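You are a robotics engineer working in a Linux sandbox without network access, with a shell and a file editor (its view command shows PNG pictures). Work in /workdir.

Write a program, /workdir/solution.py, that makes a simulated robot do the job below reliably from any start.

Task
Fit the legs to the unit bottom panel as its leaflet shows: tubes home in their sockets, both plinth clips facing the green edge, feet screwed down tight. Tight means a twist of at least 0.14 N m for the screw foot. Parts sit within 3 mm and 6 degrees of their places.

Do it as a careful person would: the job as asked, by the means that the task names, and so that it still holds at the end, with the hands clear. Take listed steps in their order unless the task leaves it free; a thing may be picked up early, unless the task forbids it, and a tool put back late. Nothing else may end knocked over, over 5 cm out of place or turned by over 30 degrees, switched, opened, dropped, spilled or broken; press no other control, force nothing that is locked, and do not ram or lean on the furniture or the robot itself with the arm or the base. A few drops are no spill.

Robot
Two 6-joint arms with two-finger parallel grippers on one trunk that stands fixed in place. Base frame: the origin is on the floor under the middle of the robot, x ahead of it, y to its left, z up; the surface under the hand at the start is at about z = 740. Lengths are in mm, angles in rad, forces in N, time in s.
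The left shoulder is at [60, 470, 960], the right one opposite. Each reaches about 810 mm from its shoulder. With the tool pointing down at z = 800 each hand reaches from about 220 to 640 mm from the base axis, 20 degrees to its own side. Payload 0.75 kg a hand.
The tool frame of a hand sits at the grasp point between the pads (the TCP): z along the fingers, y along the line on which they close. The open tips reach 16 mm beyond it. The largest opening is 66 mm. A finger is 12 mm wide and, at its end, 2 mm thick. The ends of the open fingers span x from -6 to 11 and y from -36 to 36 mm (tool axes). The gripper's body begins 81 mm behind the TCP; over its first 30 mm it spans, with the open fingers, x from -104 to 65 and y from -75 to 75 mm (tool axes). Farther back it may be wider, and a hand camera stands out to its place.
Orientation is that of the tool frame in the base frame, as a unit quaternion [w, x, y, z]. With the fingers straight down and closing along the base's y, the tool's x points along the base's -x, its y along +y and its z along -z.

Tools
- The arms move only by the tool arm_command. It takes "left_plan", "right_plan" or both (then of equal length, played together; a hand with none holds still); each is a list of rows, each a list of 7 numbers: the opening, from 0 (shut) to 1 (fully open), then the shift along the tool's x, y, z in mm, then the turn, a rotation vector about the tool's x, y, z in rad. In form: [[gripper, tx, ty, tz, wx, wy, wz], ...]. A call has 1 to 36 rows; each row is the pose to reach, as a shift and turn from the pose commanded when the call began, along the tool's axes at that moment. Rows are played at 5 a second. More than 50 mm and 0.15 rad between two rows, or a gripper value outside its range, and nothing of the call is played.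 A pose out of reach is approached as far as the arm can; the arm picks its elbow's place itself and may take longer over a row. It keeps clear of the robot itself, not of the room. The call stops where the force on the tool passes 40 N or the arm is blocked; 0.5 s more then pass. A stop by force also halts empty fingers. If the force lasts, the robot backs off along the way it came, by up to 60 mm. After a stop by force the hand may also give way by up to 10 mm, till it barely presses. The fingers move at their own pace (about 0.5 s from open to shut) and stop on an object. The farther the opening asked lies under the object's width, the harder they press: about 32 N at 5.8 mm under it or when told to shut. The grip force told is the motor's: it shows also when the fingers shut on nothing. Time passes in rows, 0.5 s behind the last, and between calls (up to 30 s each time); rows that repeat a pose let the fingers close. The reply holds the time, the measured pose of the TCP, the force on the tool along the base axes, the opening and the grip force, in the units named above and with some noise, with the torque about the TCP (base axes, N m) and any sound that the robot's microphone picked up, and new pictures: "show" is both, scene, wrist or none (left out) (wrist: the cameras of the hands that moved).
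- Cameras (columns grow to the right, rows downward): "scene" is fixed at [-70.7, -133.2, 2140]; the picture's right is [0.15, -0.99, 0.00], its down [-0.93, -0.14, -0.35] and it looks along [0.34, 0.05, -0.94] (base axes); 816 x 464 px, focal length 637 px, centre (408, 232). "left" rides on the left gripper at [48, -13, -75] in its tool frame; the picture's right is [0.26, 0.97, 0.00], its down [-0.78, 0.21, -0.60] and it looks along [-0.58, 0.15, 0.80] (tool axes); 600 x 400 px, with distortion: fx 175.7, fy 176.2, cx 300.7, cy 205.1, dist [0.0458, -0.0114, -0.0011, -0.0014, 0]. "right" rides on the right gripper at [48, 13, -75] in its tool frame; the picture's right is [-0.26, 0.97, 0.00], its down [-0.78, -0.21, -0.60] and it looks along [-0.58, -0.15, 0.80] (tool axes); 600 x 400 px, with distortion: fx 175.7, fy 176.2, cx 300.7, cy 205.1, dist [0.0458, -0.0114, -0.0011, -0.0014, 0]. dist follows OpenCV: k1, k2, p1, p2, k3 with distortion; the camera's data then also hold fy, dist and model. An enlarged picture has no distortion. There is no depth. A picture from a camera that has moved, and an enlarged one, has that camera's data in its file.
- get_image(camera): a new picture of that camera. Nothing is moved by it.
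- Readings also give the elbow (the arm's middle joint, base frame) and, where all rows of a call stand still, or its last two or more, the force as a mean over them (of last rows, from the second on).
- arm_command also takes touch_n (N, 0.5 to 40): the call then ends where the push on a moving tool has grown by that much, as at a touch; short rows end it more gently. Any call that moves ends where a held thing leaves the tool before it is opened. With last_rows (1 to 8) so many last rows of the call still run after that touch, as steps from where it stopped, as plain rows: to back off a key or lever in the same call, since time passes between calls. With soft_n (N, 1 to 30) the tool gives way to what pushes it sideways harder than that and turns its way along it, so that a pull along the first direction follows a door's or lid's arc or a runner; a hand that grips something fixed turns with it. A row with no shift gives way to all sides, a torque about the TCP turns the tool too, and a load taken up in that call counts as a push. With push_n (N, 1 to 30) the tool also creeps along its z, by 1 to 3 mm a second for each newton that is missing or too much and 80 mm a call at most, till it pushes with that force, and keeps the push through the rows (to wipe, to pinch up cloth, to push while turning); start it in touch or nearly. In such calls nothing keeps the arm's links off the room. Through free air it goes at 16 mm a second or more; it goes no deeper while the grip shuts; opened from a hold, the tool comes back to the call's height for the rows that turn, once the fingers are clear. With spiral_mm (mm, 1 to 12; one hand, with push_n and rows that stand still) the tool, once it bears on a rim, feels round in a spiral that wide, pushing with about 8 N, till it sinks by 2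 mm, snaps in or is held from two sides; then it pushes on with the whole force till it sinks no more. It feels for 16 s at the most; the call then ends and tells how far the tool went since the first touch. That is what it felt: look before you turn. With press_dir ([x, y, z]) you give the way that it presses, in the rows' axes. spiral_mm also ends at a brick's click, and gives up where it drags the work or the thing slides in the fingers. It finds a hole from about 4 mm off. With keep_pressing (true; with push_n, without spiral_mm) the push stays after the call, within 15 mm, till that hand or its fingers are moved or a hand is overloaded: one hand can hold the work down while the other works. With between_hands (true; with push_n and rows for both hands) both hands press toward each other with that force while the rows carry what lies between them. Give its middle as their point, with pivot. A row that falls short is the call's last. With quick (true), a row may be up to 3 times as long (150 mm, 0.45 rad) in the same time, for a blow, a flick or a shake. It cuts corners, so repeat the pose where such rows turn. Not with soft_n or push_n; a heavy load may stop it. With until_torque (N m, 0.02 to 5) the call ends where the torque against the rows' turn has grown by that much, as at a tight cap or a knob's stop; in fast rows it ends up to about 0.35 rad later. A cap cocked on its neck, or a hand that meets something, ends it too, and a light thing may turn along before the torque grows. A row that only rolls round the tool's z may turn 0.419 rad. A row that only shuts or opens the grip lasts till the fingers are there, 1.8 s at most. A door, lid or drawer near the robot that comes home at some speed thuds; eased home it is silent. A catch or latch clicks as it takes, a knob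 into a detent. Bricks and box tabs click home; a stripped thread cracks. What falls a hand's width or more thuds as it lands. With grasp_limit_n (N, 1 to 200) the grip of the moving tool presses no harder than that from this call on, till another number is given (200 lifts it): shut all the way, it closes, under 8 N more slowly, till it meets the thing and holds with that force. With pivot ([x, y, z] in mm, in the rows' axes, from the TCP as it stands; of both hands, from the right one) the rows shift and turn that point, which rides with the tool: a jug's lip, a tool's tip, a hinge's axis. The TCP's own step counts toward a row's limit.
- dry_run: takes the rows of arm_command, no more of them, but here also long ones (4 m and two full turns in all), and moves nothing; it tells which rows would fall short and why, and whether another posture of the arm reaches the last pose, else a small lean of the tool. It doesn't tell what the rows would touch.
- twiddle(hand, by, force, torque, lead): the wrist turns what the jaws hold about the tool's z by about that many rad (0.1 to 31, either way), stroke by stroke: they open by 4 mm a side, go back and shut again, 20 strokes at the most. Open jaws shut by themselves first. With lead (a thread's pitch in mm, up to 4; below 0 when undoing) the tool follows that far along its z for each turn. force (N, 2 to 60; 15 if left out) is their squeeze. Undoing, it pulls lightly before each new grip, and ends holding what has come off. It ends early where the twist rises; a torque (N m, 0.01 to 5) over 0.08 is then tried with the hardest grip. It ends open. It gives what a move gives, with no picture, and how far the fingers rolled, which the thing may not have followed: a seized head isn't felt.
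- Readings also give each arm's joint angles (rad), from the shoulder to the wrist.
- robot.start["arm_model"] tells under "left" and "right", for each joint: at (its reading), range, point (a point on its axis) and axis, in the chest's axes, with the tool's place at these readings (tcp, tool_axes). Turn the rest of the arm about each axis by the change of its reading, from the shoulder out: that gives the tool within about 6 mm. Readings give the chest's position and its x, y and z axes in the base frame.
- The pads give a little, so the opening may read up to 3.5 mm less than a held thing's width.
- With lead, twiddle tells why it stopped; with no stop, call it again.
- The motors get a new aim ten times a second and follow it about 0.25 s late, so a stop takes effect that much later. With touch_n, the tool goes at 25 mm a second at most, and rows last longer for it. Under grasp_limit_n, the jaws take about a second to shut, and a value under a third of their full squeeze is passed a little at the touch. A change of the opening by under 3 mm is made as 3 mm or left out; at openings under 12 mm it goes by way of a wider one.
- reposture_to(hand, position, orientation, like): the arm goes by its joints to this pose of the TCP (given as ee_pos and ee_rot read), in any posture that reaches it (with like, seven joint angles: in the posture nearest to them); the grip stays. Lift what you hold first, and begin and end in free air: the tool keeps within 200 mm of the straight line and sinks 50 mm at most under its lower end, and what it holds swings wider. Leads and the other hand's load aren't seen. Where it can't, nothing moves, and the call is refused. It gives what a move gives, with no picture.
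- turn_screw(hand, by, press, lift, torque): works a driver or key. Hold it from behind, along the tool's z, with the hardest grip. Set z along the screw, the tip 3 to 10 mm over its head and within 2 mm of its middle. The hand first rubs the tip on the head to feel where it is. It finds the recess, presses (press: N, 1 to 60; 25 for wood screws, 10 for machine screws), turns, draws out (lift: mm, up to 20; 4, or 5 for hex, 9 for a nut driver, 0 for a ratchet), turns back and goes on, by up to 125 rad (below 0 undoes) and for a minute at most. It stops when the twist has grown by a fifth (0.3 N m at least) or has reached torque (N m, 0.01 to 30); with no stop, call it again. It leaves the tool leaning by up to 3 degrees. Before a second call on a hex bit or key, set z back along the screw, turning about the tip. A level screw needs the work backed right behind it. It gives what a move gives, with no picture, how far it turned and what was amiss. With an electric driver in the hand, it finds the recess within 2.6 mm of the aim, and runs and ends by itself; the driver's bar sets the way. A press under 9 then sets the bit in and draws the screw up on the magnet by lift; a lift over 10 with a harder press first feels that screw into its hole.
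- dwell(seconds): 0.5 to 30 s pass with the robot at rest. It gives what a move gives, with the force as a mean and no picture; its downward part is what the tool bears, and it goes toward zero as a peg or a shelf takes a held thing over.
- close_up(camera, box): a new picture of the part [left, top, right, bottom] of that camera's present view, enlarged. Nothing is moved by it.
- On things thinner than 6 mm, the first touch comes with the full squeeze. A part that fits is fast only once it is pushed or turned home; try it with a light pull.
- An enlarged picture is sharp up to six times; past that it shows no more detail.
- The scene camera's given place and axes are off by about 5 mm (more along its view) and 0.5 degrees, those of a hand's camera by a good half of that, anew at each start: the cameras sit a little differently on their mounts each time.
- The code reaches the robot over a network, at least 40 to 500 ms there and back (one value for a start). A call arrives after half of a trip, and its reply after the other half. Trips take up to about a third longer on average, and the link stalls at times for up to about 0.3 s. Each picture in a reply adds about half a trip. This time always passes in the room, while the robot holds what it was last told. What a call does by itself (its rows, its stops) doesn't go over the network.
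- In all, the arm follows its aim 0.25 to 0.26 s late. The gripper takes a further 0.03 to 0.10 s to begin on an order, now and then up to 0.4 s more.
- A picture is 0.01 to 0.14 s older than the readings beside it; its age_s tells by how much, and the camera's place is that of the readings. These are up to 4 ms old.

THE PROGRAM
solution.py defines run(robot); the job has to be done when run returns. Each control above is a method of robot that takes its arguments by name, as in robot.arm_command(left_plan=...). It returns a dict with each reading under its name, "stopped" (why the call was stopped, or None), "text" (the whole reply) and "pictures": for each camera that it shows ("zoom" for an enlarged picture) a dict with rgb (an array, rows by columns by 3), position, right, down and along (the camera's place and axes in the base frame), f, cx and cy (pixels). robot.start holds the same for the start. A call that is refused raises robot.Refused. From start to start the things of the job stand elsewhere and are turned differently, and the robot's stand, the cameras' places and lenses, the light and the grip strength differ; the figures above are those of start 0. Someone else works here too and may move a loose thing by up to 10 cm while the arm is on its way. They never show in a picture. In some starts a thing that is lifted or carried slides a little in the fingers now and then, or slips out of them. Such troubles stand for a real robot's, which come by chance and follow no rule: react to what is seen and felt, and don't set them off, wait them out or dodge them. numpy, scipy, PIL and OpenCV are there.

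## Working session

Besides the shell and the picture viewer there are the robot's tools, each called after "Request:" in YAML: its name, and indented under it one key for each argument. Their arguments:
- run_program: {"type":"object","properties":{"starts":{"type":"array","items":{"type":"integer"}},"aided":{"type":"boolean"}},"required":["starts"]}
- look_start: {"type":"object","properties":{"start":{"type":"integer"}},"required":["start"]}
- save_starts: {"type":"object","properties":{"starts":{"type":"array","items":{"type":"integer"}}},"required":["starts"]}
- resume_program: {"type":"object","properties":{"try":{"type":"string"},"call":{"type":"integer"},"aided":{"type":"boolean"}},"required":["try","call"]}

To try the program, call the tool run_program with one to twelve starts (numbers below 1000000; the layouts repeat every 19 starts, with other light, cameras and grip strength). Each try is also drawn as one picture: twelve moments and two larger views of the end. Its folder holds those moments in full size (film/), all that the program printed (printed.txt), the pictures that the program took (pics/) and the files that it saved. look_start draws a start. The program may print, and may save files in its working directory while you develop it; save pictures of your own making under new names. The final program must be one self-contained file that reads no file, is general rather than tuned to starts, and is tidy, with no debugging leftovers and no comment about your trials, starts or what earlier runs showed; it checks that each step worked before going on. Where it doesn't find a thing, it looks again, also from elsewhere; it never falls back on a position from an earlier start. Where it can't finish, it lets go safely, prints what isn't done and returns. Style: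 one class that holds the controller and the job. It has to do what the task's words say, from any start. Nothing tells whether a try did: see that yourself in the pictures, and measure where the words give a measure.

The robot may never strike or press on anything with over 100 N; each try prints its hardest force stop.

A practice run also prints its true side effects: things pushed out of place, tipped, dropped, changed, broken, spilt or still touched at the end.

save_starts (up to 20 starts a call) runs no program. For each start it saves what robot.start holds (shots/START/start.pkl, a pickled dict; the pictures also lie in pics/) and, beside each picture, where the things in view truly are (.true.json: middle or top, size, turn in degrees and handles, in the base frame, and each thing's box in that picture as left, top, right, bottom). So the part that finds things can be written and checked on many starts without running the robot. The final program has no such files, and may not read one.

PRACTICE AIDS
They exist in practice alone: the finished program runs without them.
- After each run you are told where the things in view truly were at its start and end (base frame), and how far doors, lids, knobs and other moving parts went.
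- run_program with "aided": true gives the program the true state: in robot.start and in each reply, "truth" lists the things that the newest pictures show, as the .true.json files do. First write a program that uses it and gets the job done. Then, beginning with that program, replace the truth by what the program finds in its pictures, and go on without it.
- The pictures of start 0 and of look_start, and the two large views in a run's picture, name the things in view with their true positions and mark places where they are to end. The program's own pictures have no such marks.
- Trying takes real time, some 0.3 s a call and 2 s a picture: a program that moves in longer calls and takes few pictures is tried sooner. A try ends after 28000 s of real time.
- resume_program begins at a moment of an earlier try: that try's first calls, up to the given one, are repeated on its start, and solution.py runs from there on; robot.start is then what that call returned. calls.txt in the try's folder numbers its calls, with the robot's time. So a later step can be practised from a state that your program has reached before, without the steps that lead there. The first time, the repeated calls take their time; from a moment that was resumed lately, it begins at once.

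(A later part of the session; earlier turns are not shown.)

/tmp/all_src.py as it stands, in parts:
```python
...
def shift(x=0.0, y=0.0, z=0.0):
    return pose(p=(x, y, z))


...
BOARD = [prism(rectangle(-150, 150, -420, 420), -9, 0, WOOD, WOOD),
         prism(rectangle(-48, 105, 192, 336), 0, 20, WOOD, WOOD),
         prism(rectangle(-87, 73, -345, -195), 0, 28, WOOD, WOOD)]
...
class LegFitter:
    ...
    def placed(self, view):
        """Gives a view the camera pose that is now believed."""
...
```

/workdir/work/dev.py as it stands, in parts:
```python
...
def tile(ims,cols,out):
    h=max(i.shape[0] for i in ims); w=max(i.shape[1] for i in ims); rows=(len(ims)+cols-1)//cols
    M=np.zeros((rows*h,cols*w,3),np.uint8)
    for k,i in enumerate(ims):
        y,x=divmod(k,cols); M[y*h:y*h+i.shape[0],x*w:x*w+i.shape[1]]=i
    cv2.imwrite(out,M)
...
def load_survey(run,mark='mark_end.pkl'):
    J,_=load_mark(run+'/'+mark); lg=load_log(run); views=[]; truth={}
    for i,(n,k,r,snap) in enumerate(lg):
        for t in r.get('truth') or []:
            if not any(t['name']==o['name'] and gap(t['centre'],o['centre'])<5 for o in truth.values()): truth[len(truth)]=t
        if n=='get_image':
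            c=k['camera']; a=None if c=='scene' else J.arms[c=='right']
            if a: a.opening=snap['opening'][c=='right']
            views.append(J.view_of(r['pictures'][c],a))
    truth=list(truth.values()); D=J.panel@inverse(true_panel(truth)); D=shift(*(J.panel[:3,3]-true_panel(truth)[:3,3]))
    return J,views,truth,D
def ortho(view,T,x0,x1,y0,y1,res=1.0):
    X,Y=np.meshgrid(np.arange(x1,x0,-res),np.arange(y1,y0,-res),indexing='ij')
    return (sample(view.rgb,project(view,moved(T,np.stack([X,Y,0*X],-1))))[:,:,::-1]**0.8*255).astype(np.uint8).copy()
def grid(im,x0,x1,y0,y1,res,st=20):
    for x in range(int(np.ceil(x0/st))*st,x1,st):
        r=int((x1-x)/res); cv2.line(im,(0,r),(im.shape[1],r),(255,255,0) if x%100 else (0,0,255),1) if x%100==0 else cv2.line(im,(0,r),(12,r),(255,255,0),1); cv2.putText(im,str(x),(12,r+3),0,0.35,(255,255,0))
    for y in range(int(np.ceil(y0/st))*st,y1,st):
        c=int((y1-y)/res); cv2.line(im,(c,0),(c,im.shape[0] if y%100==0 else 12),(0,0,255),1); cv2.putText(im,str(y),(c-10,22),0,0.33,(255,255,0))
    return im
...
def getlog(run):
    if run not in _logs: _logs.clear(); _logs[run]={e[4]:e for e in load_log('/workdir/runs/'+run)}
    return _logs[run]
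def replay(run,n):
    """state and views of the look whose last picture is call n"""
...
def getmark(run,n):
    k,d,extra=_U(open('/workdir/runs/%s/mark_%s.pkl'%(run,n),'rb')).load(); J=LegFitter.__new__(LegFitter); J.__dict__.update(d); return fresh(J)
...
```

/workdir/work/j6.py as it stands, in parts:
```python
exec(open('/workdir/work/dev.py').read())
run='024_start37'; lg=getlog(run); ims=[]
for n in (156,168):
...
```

View /workdir/work/a.png

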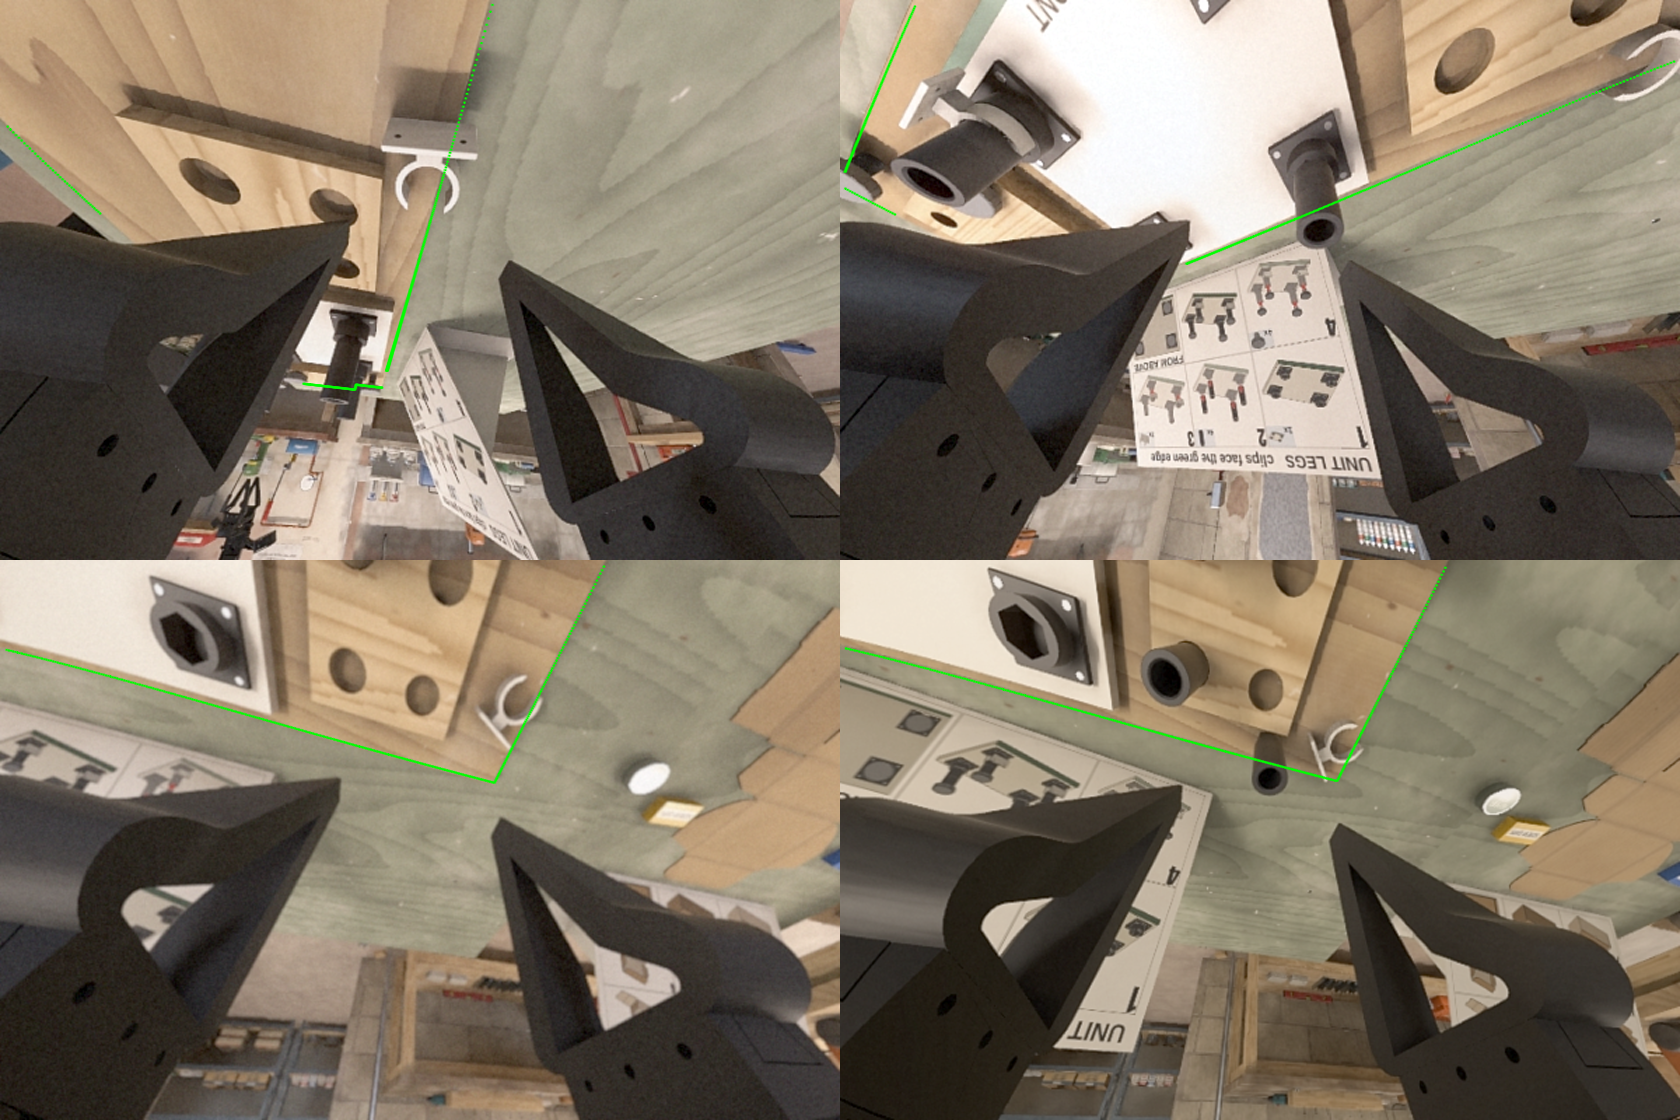

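```bash
cd /workdir; cat > work/j7.py <<'E'
exec(open('/workdir/work/dev.py').read())
ims=[]
for run,side,idx in (('024_start37',0,1),('024_start35',0,1),('024_start40',0,1),('024_start33',0,1),('024_start37',1,1),('024_start35',1,1),('024_start40',1,1),('024_start33',1,1)):
    lg=getlog(run); cam=('left','right')[side]
    ns=[k for k in sorted(lg) if lg[k][0]=='get_image' and lg[k][1]['camera']==cam]; n=ns[idx]
    J,arm,views=replay(run,n)
    k=min(int(f.split('_')[-1][:-4]) for f in glob.glob(f'/workdir/runs/{run}/mark_[0-9]*.pkl')); M=getmark(run,k); J.board=M.board; J.state=M.state; J.placed(views[0])
    rack=BOARD[1+side]; y0,y1=((150,420),(-420,-150))[side]
    im=ortho(views[0],J.board@shift(z=rack.z1),-130,160,y0,y1,0.6)
    pts=np.array([[(y1-y)/.6,(160-x)/.6] for x,y in rack.outline]).astype(np.int32); cv2.polylines(im,[pts],True,(0,255,0),1)
    ims.append(grid(im,-130,160,y0,y1,.6,20))
tile(ims,4,'work/a.png')
E
python3 work/j7.py
```

```text
(no output)
```

View /workdir/work/a.png

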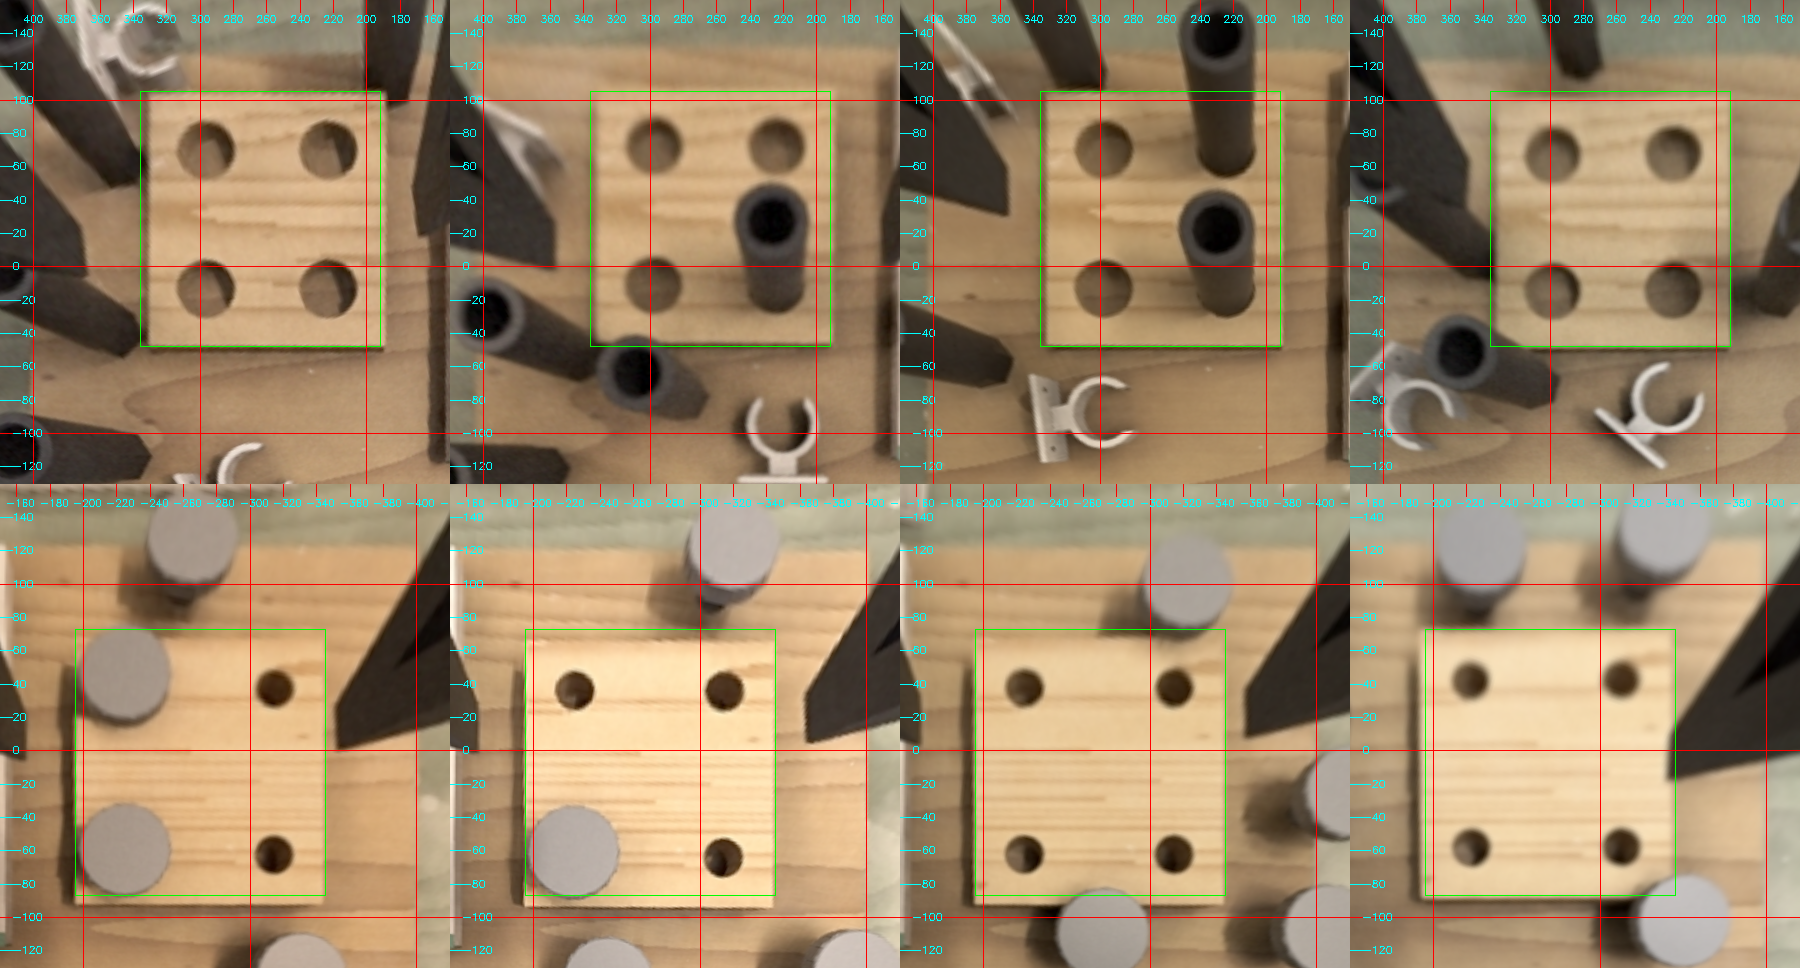

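```bash
cd /workdir/runs; for f in 02[34]_*/log.txt; do awk '/plan \(/{c=1} c&&/settle/{print; c=0}' $f; done | python3 -c "
import sys,re,numpy as np
A=np.array([[float(x) for x in re.findall(r'-?\d+\.?\d*',l)] for l in sys.stdin])
print(len(A)); 
for v in (np.hypot(A[:,0],A[:,1]),A[:,2],np.hypot(A[:,5],A[:,6]),A[:,7]): print(np.sort(v)[:3].round(1),np.sort(v)[-8:].round(1), np.percentile(v,[50,90,99]).round(1))"
cat 02[34]_*/log.txt | grep "panel True\|panel False" | python3 -c "
import sys,re,numpy as np
A=np.array([[l.split()[2]=='True',float(l.split()[3]),int(l.split()[4].split('/')[1])] for l in sys.stdin])
T=A[A[:,0]>0]; print(len(T),np.percentile(T[:,1],[1,5,25,50]))"; grep "panel False 0.[4-6]" 02[34]_*/log.txt | grep -v start38 | awk '$6!~/\/[0-6]?[0-9]$/{print $1,$2,$5,$6}' | head -20
```

```text
286
[0.  0.1 0.1] [3.8 3.9 3.9 4.2 4.4 5.3 5.3 5.8] [1.4 2.5 4.6]
[-4.7 -4.  -3.5] [ 3.3  3.5  3.5  3.6  3.7  3.9  5.2 10.6] [-0.3  1.7  3.7]
[0.  0.1 0.1] [1.8 1.8 1.8 1.8 1.8 2.5 2.5 2.6] [0.9 1.6 1.9]
[-2.4 -2.  -2. ] [ 1.7  1.7  1.8  1.8  1.9  2.3  2.3 10.5] [-0.3  1.2  2. ]
1394 [0.7793 0.82   0.88   0.91  ]
023_start14/log.txt: #436 0.63 0.69/80
023_start17/log.txt: #289 0.52 0.78/281
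023_start7/log.txt: #307 0.54 0.75/283
024_start33/log.txt: #368 0.69 0.75/108
024_start35/log.txt: #269 0.51 0.83/302
024_start36/log.txt: #303 0.49 0.75/276
```

```bash
cd /workdir && wc -l src/*.py && cat src/70_handle.py
```

```text
   108 src/10_geometry.py
   163 src/20_shapes.py
   171 src/30_vision.py
   156 src/35_search.py
    66 src/40_arm.py
   169 src/45_plan.py
   246 src/50_control.py
    81 src/55_travel.py
    86 src/60_route.py
   197 src/65_find.py
   228 src/70_handle.py
    76 src/75_screw.py
   149 src/80_job.py
  1896 total

    # ------------------------------------------------------------ taking and placing

    def see(self, arm, points):
        """A picture from a hand's camera with a close-up of some points, with the panel sighted if it shows."""
        views = [self.picture(arm)]
        views += filter(None, [self.close_up(views[0], points)])
        self.sight_panel(views)
        return views

    def surround(self, kind, T):
        return moved(T, kind.middle + 1.25 * (kind.corners - kind.middle))

    def look_from(self, arm, grasp, points):
        T = grasp @ shift(z=-LOOK_DISTANCE)
        self.travel(arm, self.raised(arm, T, max(0.0, SAFE_HEIGHT - T[2, 3])))
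        return self.see(arm, points)

    def inspect(self, arm, part, grasp, mm=4.0, height=1.5):
        """Looks at a part from behind a grasp, and measures it and its neighbours."""
        views = self.look_from(arm, grasp, self.surround(part.kind, self.where(part)))
        if views[0].amiss and part.socket is not None:
            raise Trouble("the panel is not where it was")
        least = ABSENT if part.done else PRESENT
        if all(self.refit(part, views, k * mm, k * height).presence < least for k in (1, 2.5)):
            self.forget(part, not part.inspected)
            raise Trouble(f"a {part.kind.name} is not where it was")
        part.inspected = True
        self.review(views[0], part)
        return views

    def tell_ends(self, tube, views):
        """Finds which end of a lying tube is the hexagonal one. Tells whether it is the one that was thought."""
        ends = [tube.T, tube.T @ pose(rot([np.pi, 0, 0]), [0, 0, TUBE_LENGTH])]
        shares = [self.fit_hexagon(views, T, self.scenery(tube)).share for T in ends]
        tube.T = ends[int(shares[1] > shares[0] + 0.02)]
        return tube.T is ends[0]

    def best_spin(self, arm, poses, opening, blocks, rise, leeway=3.5):
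        costs = pose_costs(arm, poses, opening, blocks, rise, leeway)
        if not np.isfinite(costs.min()):
            raise Trouble("no room for the hand")
        return (costs + [0.3 * apart(self.tool(arm), T)[1] for T in poses]).argmin()

    def grasp_of(self, arm, part, hold):
        poses = self.where(part) @ part.kind.spins @ hold.T
        return poses[self.best_spin(arm, poses, hold.width + LEAST_PLAY, self.obstacles(part), 30)]

    def best_opening(self, T, hold, without=None):
        """The opening that leaves the fingers the most room on both their sides."""
        openings = np.arange(min(FULL_OPENING, hold.width + 28), hold.width + LEAST_PLAY - 3, -3)
        room = room_left(HAND[:2], np.array([T] * len(openings)), self.obstacles(without), openings)
        return openings[(np.minimum(room, (openings[:, None] - hold.width) / 2 - 2).clip(None, 9).sum(1)).argmax()]

    def gripping(self, arm, hold):
        return max(hold.width - 4.5, 1.0) < arm.opening < hold.width + 1.5

    def grasp(self, arm, part, hold):
        """Goes to a part, looks at it and shuts the fingers on it."""
        self.make_way_for(arm)
        known = len(self.parts)
        views = self.inspect(arm, part, self.grasp_of(arm, part, hold))
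        if len(self.parts) < known:
            raise Trouble("something has been moved")
        if part.kind is TUBES and self.where(part)[2, 2] < 0.5 and not self.tell_ends(part, views):
            raise Trouble("a tube lies the other way round")
        T = self.grasp_of(arm, part, hold)
        self.set_opening(arm, self.best_opening(T, hold, part))
        self.travel(arm, T, 0.5)
        self.settle(arm, T, 1.8, 2.0)
        self.set_opening(arm, 0)
        if not self.gripping(arm, hold):
            self.let_go(arm, hold)
            raise Trouble(f"the fingers missed a {part.kind.name}")
        G = inverse(self.tool(arm)) @ self.where(part)
        G[1, 3] -= (inverse(self.tool(arm)) @ T)[1, 3]
        self.parts = [other for other in self.parts if other is not part]
        arm.held = Record(part=part, hold=hold, shape=part.kind.outline, from_camera=inverse(self.mount(arm)) @ G,
                          measured=False)

    def let_go(self, arm, hold):
        self.set_opening(arm, min(self.best_opening(self.tool(arm), hold), 6 * hold.width))
        arm.held = None

    def measure_hold(self, arm, views):
        """Finds how the held part sits in the fingers. What was measured before stands unless the picture
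        speaks clearly against it."""
        held, kind = arm.held, arm.held.part.kind
        if not self.gripping(arm, held.hold):
            raise Trouble(f"the {kind.name} has slipped")
        T, others = views[0].T @ held.from_camera, self.scenery(held.part)
        prior = carried_doubt(kind, inverse(self.in_hand(arm)), SLIDE)
        found = locate(views, held.shape, T, prior, others, 1.5)
        pads = views[0].T @ inverse(self.mount(arm)) @ shift(z=8)
        for pivot in (0, 25, -25, 50, -50, 75, -75):
            if found.share < (0.6 if pivot else 0.7):
                guess = pads @ pose(rot([0, pivot * DEG, 0])) @ inverse(pads) @ T
                other = locate(views, held.shape, guess, 9 * prior, others, 1.5)
                found = other if evidence(other) > evidence(found) + (36 if pivot else 0) else found
        if held.measured:
            same = fit(views, held.shape, T, prior / 200, others, (4, 3), 1.5)
            found = same if same.share > found.share - 0.08 else found
        if found.presence < PRESENT:
            raise Trouble(f"the {kind.name} does not show in the fingers")
        held.from_camera, held.measured = inverse(views[0].T) @ found.T, True

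    def fit_hexagon(self, views, T, others):
        prior = np.array([1.5, 1.5, 1.5, 0.02, 0.02, 0.25])
        best = max((fit(views, TUBE, T @ upright([0, 0, 0], spin * DEG), prior, others, (10, 5, 3), 1.5)
                    for spin in (0, 20, -20)), key=lambda found: found.share)
        return fit(views, TUBE, T, prior, others, (5, 3), 1.5, best.T)

    def measure_hexagon(self, arm, views):
        """Finds how the hexagon of the held tube is turned."""
        found = self.fit_hexagon(views, views[0].T @ arm.held.from_camera, self.scenery(arm.held.part))
        arm.held.from_camera, arm.held.shape = inverse(views[0].T) @ found.T, TUBE

    def see_hold(self, arm, more=()):
        """Looks at the held part, and at some more points, and measures how it is held."""
        views = self.see(arm, [*self.surround(arm.held.part.kind, self.tool(arm) @ self.in_hand(arm)), *more])
        self.measure_hold(arm, views)
        return views

    def pick(self, move):
        arm, part = move.arm, move.part
        self.grasp(arm, part, move.hold)
        self.rise(arm, 35 + (0 if part.socket is None else part.kind.stroke))
        views = self.see_hold(arm)
        if part.kind is TUBES and move.socket is not None:
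            self.measure_hexagon(arm, views)

    def seat_of(self, kind, socket):
        """Where a part comes to sit on a socket. Clips and feet go by the top of the tube there."""
        at = SOCKETS[socket] if kind is TUBES else moved(self.part_on(socket, TUBES).T, [0, 0, TUBE_LENGTH])[:2]
        return self.panel @ shift(*at, kind.seat)

    def carry(self, arm, place, spins, height):
        """Carries the held part to so high over a place. Gives the spin about its axis that suits the arm best."""
        poses = place @ spins @ inverse(self.in_hand(arm))
        best = self.best_spin(arm, poses, arm.held.hold.width + LEAST_PLAY, self.obstacles(), height - 5)
        self.travel(arm, self.raised(arm, poses[best], height))
        return spins[best]

    def pose_to_put(self, arm, place):
        """The tool's pose with the held part at a place, if the hand can get there as the part is now held."""
        goal = place @ inverse(self.in_hand(arm))
        self.best_spin(arm, goal[None], arm.held.hold.width + LEAST_PLAY, self.obstacles(), 10, 5.5)
        return goal

    def release(self, arm, T, socket):
        """Lets the held part go, which is then at the pose T, and looks at it."""
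        part, hold = arm.held.part, arm.held.hold
        if not self.gripping(arm, hold):
            raise Trouble(f"the {part.kind.name} has slipped")
        grasp = T @ inverse(self.in_hand(arm))
        self.let_go(arm, hold)
        part.T, part.socket, part.moves = T if socket is None else inverse(self.panel) @ T, socket, part.moves + 1
        part.grasps, part.fittings, part.failures[:] = 0, part.fittings + (socket is not None), 0
        self.parts.append(part)
        self.inspect(arm, part, grasp, *((4.0, 1.5) if socket is None else (1.5, 4.0)))

    def put_down(self, arm, place):
        """Stands or lays the held part at a place."""
        place = place @ self.carry(arm, place, arm.held.part.kind.spins, 20)
        self.see_hold(arm, self.surround(arm.held.part.kind, place))
        goal = self.pose_to_put(arm, place)
        self.travel(arm, shift(z=7) @ goal, 0.3)
        self.line(arm, shift(z=-1) @ goal, 45, free=False)
        if apart(self.tool(arm), goal)[0] > 12:
            raise Trouble("the hand did not get down to the place")
        self.release(arm, place, None)

    def aim(self, arm, socket, spin):
        """Looks at the held part and at what it goes on. Gives the tool's pose with the part seated."""
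        kind, tube = arm.held.part.kind, self.part_on(socket, TUBES)
        views = self.see_hold(arm, self.surround(kind, shift(z=kind.stroke / 2) @ self.seat_of(kind, socket) @ spin))
        sure = views[0].sighted
        if kind is not TUBES and not views[0].amiss:
            found = self.refit(tube, views, 0.8 if sure else 2.0)
            if sure and found.seen > 60 and found.presence < ABSENT:
                self.forget(tube)
                raise Trouble("a tube is not in its socket")
            sure = sure or found.presence > PRESENT
        if not sure:
            raise Trouble("the panel is not where it was")
        if kind is TUBES:
            self.measure_hexagon(arm, views)
        return self.pose_to_put(arm, self.seat_of(kind, socket) @ spin)

    def lower(self, arm, goal, stroke):
        """Takes the held part straight down, in stages, from just over its entry. Gives how far it has gone in."""
        def depth():
            return stroke - ((self.tool(arm) - goal) @ self.in_hand(arm))[2, 3]
        for wanted in (5.0, 12.0, stroke + 1):
            free = self.line(arm, shift(z=depth() - wanted) @ self.tool(arm), 25 if wanted < 13 else 45, free=False)
            if not free or depth() < wanted / 2:
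                break
        return depth()

    def put_on(self, arm, socket):
        """Fits the held part on a socket. Where it catches on the rim, the next try aims a little to one side."""
        part, kind = arm.held.part, arm.held.part.kind
        spins = kind.spins[::4] if kind is TUBES else kind.spins
        spin = self.carry(arm, self.seat_of(kind, socket), spins, kind.stroke + 20)
        for attempt in range(7):
            goal, end = self.aim(arm, socket, spin), self.in_hand(arm)[:3, 3]
            off = moved(self.tool(arm), end) - moved(goal, end)
            if np.hypot(*off[:2]) > 8 or off[2] < kind.stroke + 3 or apart(self.tool(arm), goal)[1] > 0.14:
                self.travel(arm, self.raised(arm, goal, kind.stroke + 20), 0.3)
                continue
            aside = 1.1 * (attempt > 1) * flat(2.4 * attempt)
            if not self.run_up(arm, shift(*(aside + (kind.stroke + 3) * UP)) @ goal, end):
                self.rise(arm, 15, 60)
                continue
            depth = self.lower(arm, goal, kind.stroke)
            self.doubt_panel(1.0, 0.005)
            if depth > 0.6 * kind.stroke:
                self.release(arm, goal @ self.in_hand(arm), socket)
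                part.done = self.seated(part)
                return
            self.rise(arm, depth + 15, 60)
        raise Trouble(f"the {kind.name} does not go on")

    def seated(self, part):
        """Whether a part on a socket is down on its seat, and a clip faces the green edge. A foot need only
        be in its tube."""
        facing = part.kind is not CLIPS or abs(bearing(part.T[:3, 0])) < (2.5 if part.fittings < 2 else 4.0) * DEG
        return facing and part.T[2, 3] < part.kind.seat + (9.0 if part.kind is FEET else 3.5)
```

```bash
cd /workdir && cat src/75_screw.py src/50_control.py
```

```text
    # ------------------------------------------------------------ screwing

    def turning_window(self, foot):
        """The arm and the grasps, clockwise round a foot, that make the quickest stroke. Where an upright hand
        does not reach, a leaning one swings round the foot."""
        blocks, options = self.obstacles(foot), []
        for lean in range(0, 60, 5):
            grasps = np.array([hold((0, 0, 37), -heading, lean, 5, 2 * FOOT_RADIUS).T for heading in range(0, 720, 5)])
            poses = self.panel @ shift(*foot.T[:2, 3], THREAD_END) @ grasps
            for arm in self.arms:
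                good = pose_costs(arm, poses, FULL_OPENING, blocks, 25) < 18
                good[1:] &= np.abs(np.diff(angles_for(arm, poses)[0], axis=0)).max(1) < 0.3
                for run in np.split(np.arange(len(good)), np.flatnonzero(~good)):
                    if len(run) > 5:
                        seconds = 3 / ((len(run) - 2) * 5 * DEG) + (3.0 + lean / 40 if lean else 1.0)
                        options.append((seconds, arm, grasps[run[1:]]))
        if not options:
            raise Trouble("no hand can turn the foot")
        return min(options, key=lambda option: option[0])[1:]

    def swing(self, arm, foot, grasp, angle, sink=0.0, stride=0.4, **options):
        """Turns the hand clockwise about a foot's axis, from a grasp on, by so much a row at most.
        Tells whether nothing stopped it."""
        if grasp[2, 2] < -0.999:
            return self.play(arm, [arm.sent @ upright([0, 0, 0], a) for a in spaced(0, angle, stride)[1:]], **options)
        axis = self.panel @ shift(*foot.T[:3, 3])
        leg = [self.motor_angles(arm, axis @ upright([0, 0, -sink * share], -angle * share) @ grasp)
               for share in np.linspace(0, 1, 13)]
        return self.follow(arm, self.paced(arm, np.array(leg), min(1.0, stride / 0.135)), **options)

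    def screw(self, arm, foot, grasps, most):
        """Turns a foot on, stroke by stroke, by about that angle at most, and tells whether it came up tight.
        A quick stroke that is stopped springs back and undoes a little, so slow ones with the hardest grip follow."""
        window, turned, slow_until = (len(grasps) - 1) * 5 * DEG, 0.0, 0.0
        self.set_opening(arm, FULL_OPENING)
        self.travel(arm, self.panel @ shift(*foot.T[:3, 3]) @ grasps[0], 0.5)
        while turned < max(most, slow_until):
            slow = turned < slow_until
            angle = min(window, SLOW_TURN) if slow else window
            sink = min(angle * PITCH / (2 * np.pi), foot.T[2, 3] - THREAD_END)
            self.settle(arm, self.panel @ shift(*foot.T[:3, 3]) @ grasps[0], 1.5, 1.5)
            self.set_opening(arm, 0 if slow else TURNING_GRIP)
            if not self.gripping(arm, FEET.holds[0]):
                raise Trouble("the fingers missed the foot")
            before = bearing(self.tool(arm)[:3, 1])
            free = self.swing(arm, foot, grasps[0], angle, sink, 3 * DEG if slow else 0.4,
                              until_torque=TIGHT_TWIST if slow else RISING_TWIST)
            twisted = not free and "torque" in self.reply["stopped"]
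            if not free:
                angle = (before - bearing(self.tool(arm)[:3, 1]) + 0.2) % (2 * np.pi) - 0.2
                slow_until = turned + angle + SLOW_TURN
            turned += max(angle, 5 * DEG)
            foot.T[2, 3] = max(THREAD_END, foot.T[2, 3] - angle * PITCH / (2 * np.pi))
            self.set_opening(arm, FULL_OPENING)
            if slow and not free:
                return twisted
            if not self.swing(arm, foot, upright([0, 0, 0], -angle) @ grasps[0], -angle):
                raise Trouble("stopped between two strokes: " + self.reply["stopped"])
        return False

    def tighten(self, socket):
        """Screws a foot down. It counts as tight when the twist has stopped it and it is seen at the thread's end."""
        foot, times_tight = self.part_on(socket, FEET), 0
        arm, grasps = self.turning_window(foot)
        self.make_way_for(arm)
        for attempt in range(5):
            self.inspect(arm, foot, self.panel @ shift(*foot.T[:3, 3]) @ grasps[len(grasps) // 2 * (attempt == 0)])
            left = foot.T[2, 3] - THREAD_END
            if times_tight and left < 0.5 + 1.5 * times_tight:
                foot.tight = True
                return
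            tight = self.screw(arm, foot, grasps, (max(left, 0) / PITCH + 0.9) * 2 * np.pi)
            times_tight = times_tight + 1 if tight else 0
            self.doubt_panel(3.0, 0.02)
        raise Trouble("the foot does not come up tight")

class Trouble(Exception):
    """A step did not work out."""


class LegFitter:
    """Drives both arms and fits the legs.

    The motors' readings are a few degrees off, so a Kalman filter learns each arm's joint offsets and
    camera mount from every sight of the panel. All poses are true poses in the frame so found.
    """

    OFFSETS, MOUNT, SAG, LOCAL = slice(0, 6), slice(6, 12), slice(12, 18), slice(18, 24)
    SCENE, PANEL, RISE = slice(48, 54), slice(54, 57), 57
    LOCAL_ERROR = np.array([0.6] * 3 + [0.003] * 3)

    def __init__(self, robot):
        self.robot, self.state = robot, np.zeros(58)
        self.arms = [make_arm(robot.start, name) for name in ("left", "right")]
        for k, arm in enumerate(self.arms):
            arm.states = slice(24 * k, 24 * k + 24)
            arm.held, arm.grip, arm.lag, arm.way, arm.friction = None, 1.0, np.zeros(6), np.zeros(6), FRICTION
            arm.side = 1 - 2 * k
            arm.sent = chain(arm, arm.q)[0]
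        own = np.r_[0.015, 0.012, 0.012, 0.03, 0.03, 0.03, [2.5] * 3, [0.005] * 3,
                    1e-5, 0.001, 0.002, 0.003, 0.003, 1e-5, self.LOCAL_ERROR]
        self.doubt = np.diag(np.r_[own, own, 5, 5, 10, [0.01] * 3, 22, 22, 0.17, 3] ** 2)
        self.panel, self.board, self.leaflet, self.parts = None, None, None, []
        self.lost, self.phantoms = [], []
        self.note(robot.start)

    # ------------------------------------------------------------ where the hands truly are

    def note(self, reply):
        """Takes in the readings of a reply."""
        self.reply = reply
        for arm in self.arms:
            q = np.array(reply[arm.name + "_joint angles"])[MOVING_JOINTS] * arm.sign
            before, now = chain(arm, arm.q)[0], chain(arm, q)[0]
            J = jacobian(arm, q, now[:3, 3])[:3]
            arm.q = q + J.T @ np.linalg.solve(J @ J.T + 5e4 * np.eye(3), reply[arm.name + "_ee_pos"] - now[:3, 3])
            arm.opening, arm.offsets = reply[arm.name + "_opening"], self.state[arm.states][self.OFFSETS]
            distance, angle = apart(before, now)
            kept = np.exp(-distance / 150 - angle / 0.8)
            k = np.arange(58)[arm.states][self.LOCAL]
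            self.state[k] *= kept
            self.doubt[k] *= kept
            self.doubt[:, k] *= kept
            self.doubt[k, k] += (1 - kept ** 2) * self.LOCAL_ERROR ** 2

    def tool(self, arm, q=None):
        q, own = arm.q if q is None else q, self.state[arm.states]
        true_angles = q + own[self.OFFSETS] + own[self.SAG] * weight_torques(arm, q)
        return shift(z=self.state[self.RISE]) @ chain(arm, true_angles)[0] @ step(own[self.LOCAL])

    def mount(self, arm):
        return arm.mount @ step(self.state[arm.states][self.MOUNT])

    def motor_angles(self, arm, T):
        """The readings at which the tool truly has the pose T."""
        own = self.state[arm.states]
        q, _ = angles_for(arm, shift(z=-self.state[self.RISE]) @ T @ inverse(step(own[self.LOCAL])))
        return q - own[self.OFFSETS] - own[self.SAG] * weight_torques(arm, q)

    def in_hand(self, arm):
        """The held part's pose in the tool frame. It is kept relative to the camera that saw it."""
        return self.mount(arm) @ arm.held.from_camera

    # ------------------------------------------------------------ pictures

    def view_of(self, picture, arm=None):
        view = make_view(picture)
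        view.arm, view.sighted, view.amiss = arm, False, False
        if arm is not None:
            view.q, view.opening = arm.q, arm.opening
        return self.placed(view)

    def placed(self, view):
        """Gives a view the camera pose that is now believed."""
        if view.arm is None:
            view.T = shift(z=self.state[self.RISE]) @ view.told @ step(self.state[self.SCENE])
        else:
            tool = self.tool(view.arm, view.q)
            view.T = tool @ self.mount(view.arm)
            view.screens = [(FINGERS[k], tool @ shift(y=k * view.opening / 2)) for k in (-1, 1)]
        return view

    def picture(self, arm=None):
        """A new view from an arm's camera, or from the scene camera."""
        name = arm.name if arm else "scene"
        return self.view_of(self.robot.get_image(camera=name)["pictures"][name], arm)

    def close_up(self, view, points):
        """An enlarged view of these points, or None where they are out of the picture."""
        pixels = project(view, np.asarray(points))
        low, high = np.maximum(pixels.min(0) - 4, 0), np.minimum(pixels.max(0) + 4, view.size)
        if (high - low).min() < 8:
            return None
        box = [int(v) for v in (*low, *high)]
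        reply = self.robot.close_up(camera=view.arm.name if view.arm else "scene", box=box)
        return self.view_of(reply["pictures"]["zoom"], view.arm)

    def panel_influence(self, view):
        """How each state shifts the panel, as a twist in its own frame, in this view."""
        H = np.zeros((6, 58))
        H[2, self.RISE] = 1
        if view.arm is None:
            H[:, self.SCENE] = adjoint(view.T)
        else:
            J = jacobian(view.arm, view.q, np.zeros(3))
            H[:, view.arm.states] = np.hstack([J, adjoint(view.T), J * weight_torques(view.arm, view.q),
                                               adjoint(self.tool(view.arm, view.q))])
        H = -adjoint(inverse(self.panel)) @ H
        H[[0, 1, 5], self.PANEL] = np.eye(3)
        return H

    def sight_panel(self, views):
        """Fits the panel in views from one place and corrects the filter. Notes in the first view whether it
        was sighted, or is amiss though its place is in sight."""
        eye = moved(inverse(self.panel), views[0].T[:3, 3])
        if eye[2] < 0.4 * (np.hypot(*eye[:2]) - 130):
            return
        H = self.panel_influence(views[0])
        spread = H @ self.doubt @ H.T + np.diag([0.1] * 3 + [3e-4] * 3) ** 2
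        best = locate(views, PLAIN_PANEL if self.board is None else PANEL, self.panel, spread, self.part_shapes(), 2.7)
        views[0].sighted, views[0].amiss = best.share >= 0.7 and best.seen >= 70, best.share < 0.7 and best.seen >= 70
        if not views[0].sighted:
            return
        change = self.doubt @ H.T @ np.linalg.solve(spread, twist_of(inverse(self.panel) @ best.T))
        gain = best.information @ np.linalg.inv(np.eye(6) + spread @ best.information)
        self.doubt -= self.doubt @ H.T @ gain @ H @ self.doubt
        self.doubt = (self.doubt + self.doubt.T) / 2
        self.state += change
        self.panel = self.panel @ upright([*change[self.PANEL][:2], 0], change[self.PANEL][2])
        for view in views:
            self.placed(view)

    def doubt_panel(self, mm, angle):
        """Allows for the panel having been pushed."""
        self.doubt[self.PANEL, self.PANEL] += np.diag([mm, mm, angle]) ** 2

    # ------------------------------------------------------------ moving

    def play(self, arm, poses, grip=None, **options):
        """Sends commanded tool poses as rows, in as many calls as it takes. Tells whether none was stopped."""
        arm.grip = arm.grip if grip is None else grip
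        rows, last = [], arm.sent
        for T in poses:
            change = twist_of(inverse(last) @ T)
            most = 0.41 if np.abs(change[:5]).max() < 1e-6 else 0.147
            count = int(max(np.linalg.norm(change[:3]) / 49, np.linalg.norm(change[3:]) / most)) + 1
            rows += [between(last, T, (k + 1) / count) for k in range(count)]
            last = T
        while rows:
            plan = [twist_of(inverse(arm.sent) @ T) for T in rows[:36]]
            plan = plan[:next((k for k, row in enumerate(plan) if np.linalg.norm(row[3:]) > 2.7), 36)]
            self.note(self.robot.arm_command(**{arm.name + "_plan": [[arm.grip, *row.tolist()] for row in plan]},
                                             **options))
            arm.sent, rows = rows[len(plan) - 1], rows[len(plan):]
            if self.reply["stopped"]:
                arm.sent, arm.way = chain(arm, arm.q)[0], np.zeros(6)
                return False
        return True

    def trailing(self, arm, q):
        """How far each joint rests from its command, through weight and friction."""
        return arm.lag + DROOP * weight_torques(arm, q) - arm.way * arm.friction

    def command_for(self, arm, q):
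        """The pose to command for the motors to come to rest at these angles."""
        return chain(arm, np.clip(q - self.trailing(arm, q), *arm.limits.T))[0]

    def learn_trailing(self, arm, gain):
        """Corrects the model of droop and friction by where the arm came to rest in free air."""
        surprise = gain * wrap(arm.q - angles_for(arm, arm.sent)[0] - self.trailing(arm, arm.q))
        friction = np.clip(arm.friction - 0.3 * surprise * arm.way, 0.6 * FRICTION, 1.4 * FRICTION)
        arm.lag = arm.lag + surprise + arm.way * (friction - arm.friction)
        arm.friction = friction

    def follow(self, arm, angles, grip=None, **options):
        """Takes the motors through a list of angles, a row for each, allowing for friction."""
        poses, before = [], arm.q
        for q in angles:
            arm.way = np.clip(arm.way + (q - before) / 0.001, -1, 1)
            poses.append(self.command_for(arm, q))
            before = q
        return self.play(arm, poses, grip, **options)

    def line(self, arm, T, speed=200.0, grip=None, free=True, **options):
        """Takes the tool along a straight line to a true pose, easing off at the end."""
        start = self.tool(arm)
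        distance, angle = apart(start, T)
        count = int(max(distance * 5 / speed, angle / 0.12)) + 1
        shares = [*(np.arange(1, count) / count), 1 - 0.25 / count, 1]
        done = self.follow(arm, [self.motor_angles(arm, between(start, T, s)) for s in shares], grip, **options)
        if done and free:
            self.learn_trailing(arm, 0.4)
        return done

    def nudge(self, arm, T):
        """One small step toward a pose, by those joints alone that help more than their friction harms."""
        now, weights = self.tool(arm), np.array([1, 1, 0.4, 45, 45, 35])
        miss = np.r_[T[:3, 3] - now[:3, 3], rotvec(T[:3, :3] @ now[:3, :3].T)] * weights
        J = jacobian(arm, arm.q, now[:3, 3]) * weights[:, None]
        used = J * JOINT_SETS[:, None]
        changes = np.linalg.solve(used.transpose(0, 2, 1) @ used + 25 * np.eye(6), (miss @ used)[..., None])[..., 0]
        slack = JOINT_SETS * (0.12 * np.abs(np.sign(changes) - arm.way) * arm.friction + 2e-4)
        best = (((changes @ J.T - miss) ** 2).sum(1) + slack ** 2 @ (J ** 2).sum(0)).argmin()
        self.learn_trailing(arm, 1.0)
        arm.way = np.where(JOINT_SETS[best], np.sign(changes[best]), arm.way)
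        if not self.play(arm, [self.command_for(arm, arm.q + changes[best])]):
            raise Trouble("stopped near a part: " + self.reply["stopped"])

    def settle(self, arm, T, level, height):
        """Brings the tool to within so many mm of a pose, as far as two small steps do that."""
        for steps_left in (2, 1, 0):
            now = self.tool(arm)
            aside, above, angle = gap(now[:3, 3], T[:3, 3]), abs(now[2, 3] - T[2, 3]), apart(now, T)[1]
            if max(aside, above / 2) > (30 if steps_left else 8) or angle > 0.25:
                raise Trouble("the hand does not get to its place")
            if not steps_left or (aside < level and above < height and angle < 0.02):
                return
            self.nudge(arm, T)

    def run_up(self, arm, T, point, tries=4):
        """Comes down to a pose with every joint moving one way, so that friction acts alike each time, and does
        so again till a point of the tool lands where it should. Tells whether it came near enough."""
        for attempt in range(tries):
            q, top = self.motor_angles(arm, T), self.motor_angles(arm, shift(z=12) @ T)
            top = q - np.where(q > top, 1, -1) * np.maximum(np.abs(q - top), 0.008)
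            if not self.follow(arm, [(arm.q + top) / 2] + [top + (q - top) * s for s in (0, 0, 0.3, 0.6, 0.85, 1, 1)]):
                raise Trouble("stopped over a socket: " + self.reply["stopped"])
            self.learn_trailing(arm, 1.0 if attempt == 0 else 0.7)
            miss = moved(self.tool(arm), point) - moved(T, point)
            if np.hypot(*miss[:2]) < 0.45 + 0.15 * attempt and abs(miss[2]) < 2:
                break
        return np.hypot(*miss[:2]) < 2.5

    def take_posture(self, arm, T):
        """Goes to a pose by the joints, which also makes the commanded pose known again."""
        q = self.motor_angles(arm, T)
        goal = chain(arm, q)[0]
        x, y, z, w = Rotation.from_matrix(goal[:3, :3]).as_quat()
        self.note(self.robot.reposture_to(hand=arm.name, position=goal[:3, 3].tolist(), orientation=[w, x, y, z],
                                          like=np.insert(q * arm.sign, 2, 0).tolist()))
        arm.sent, arm.way = goal, np.zeros(6)
```

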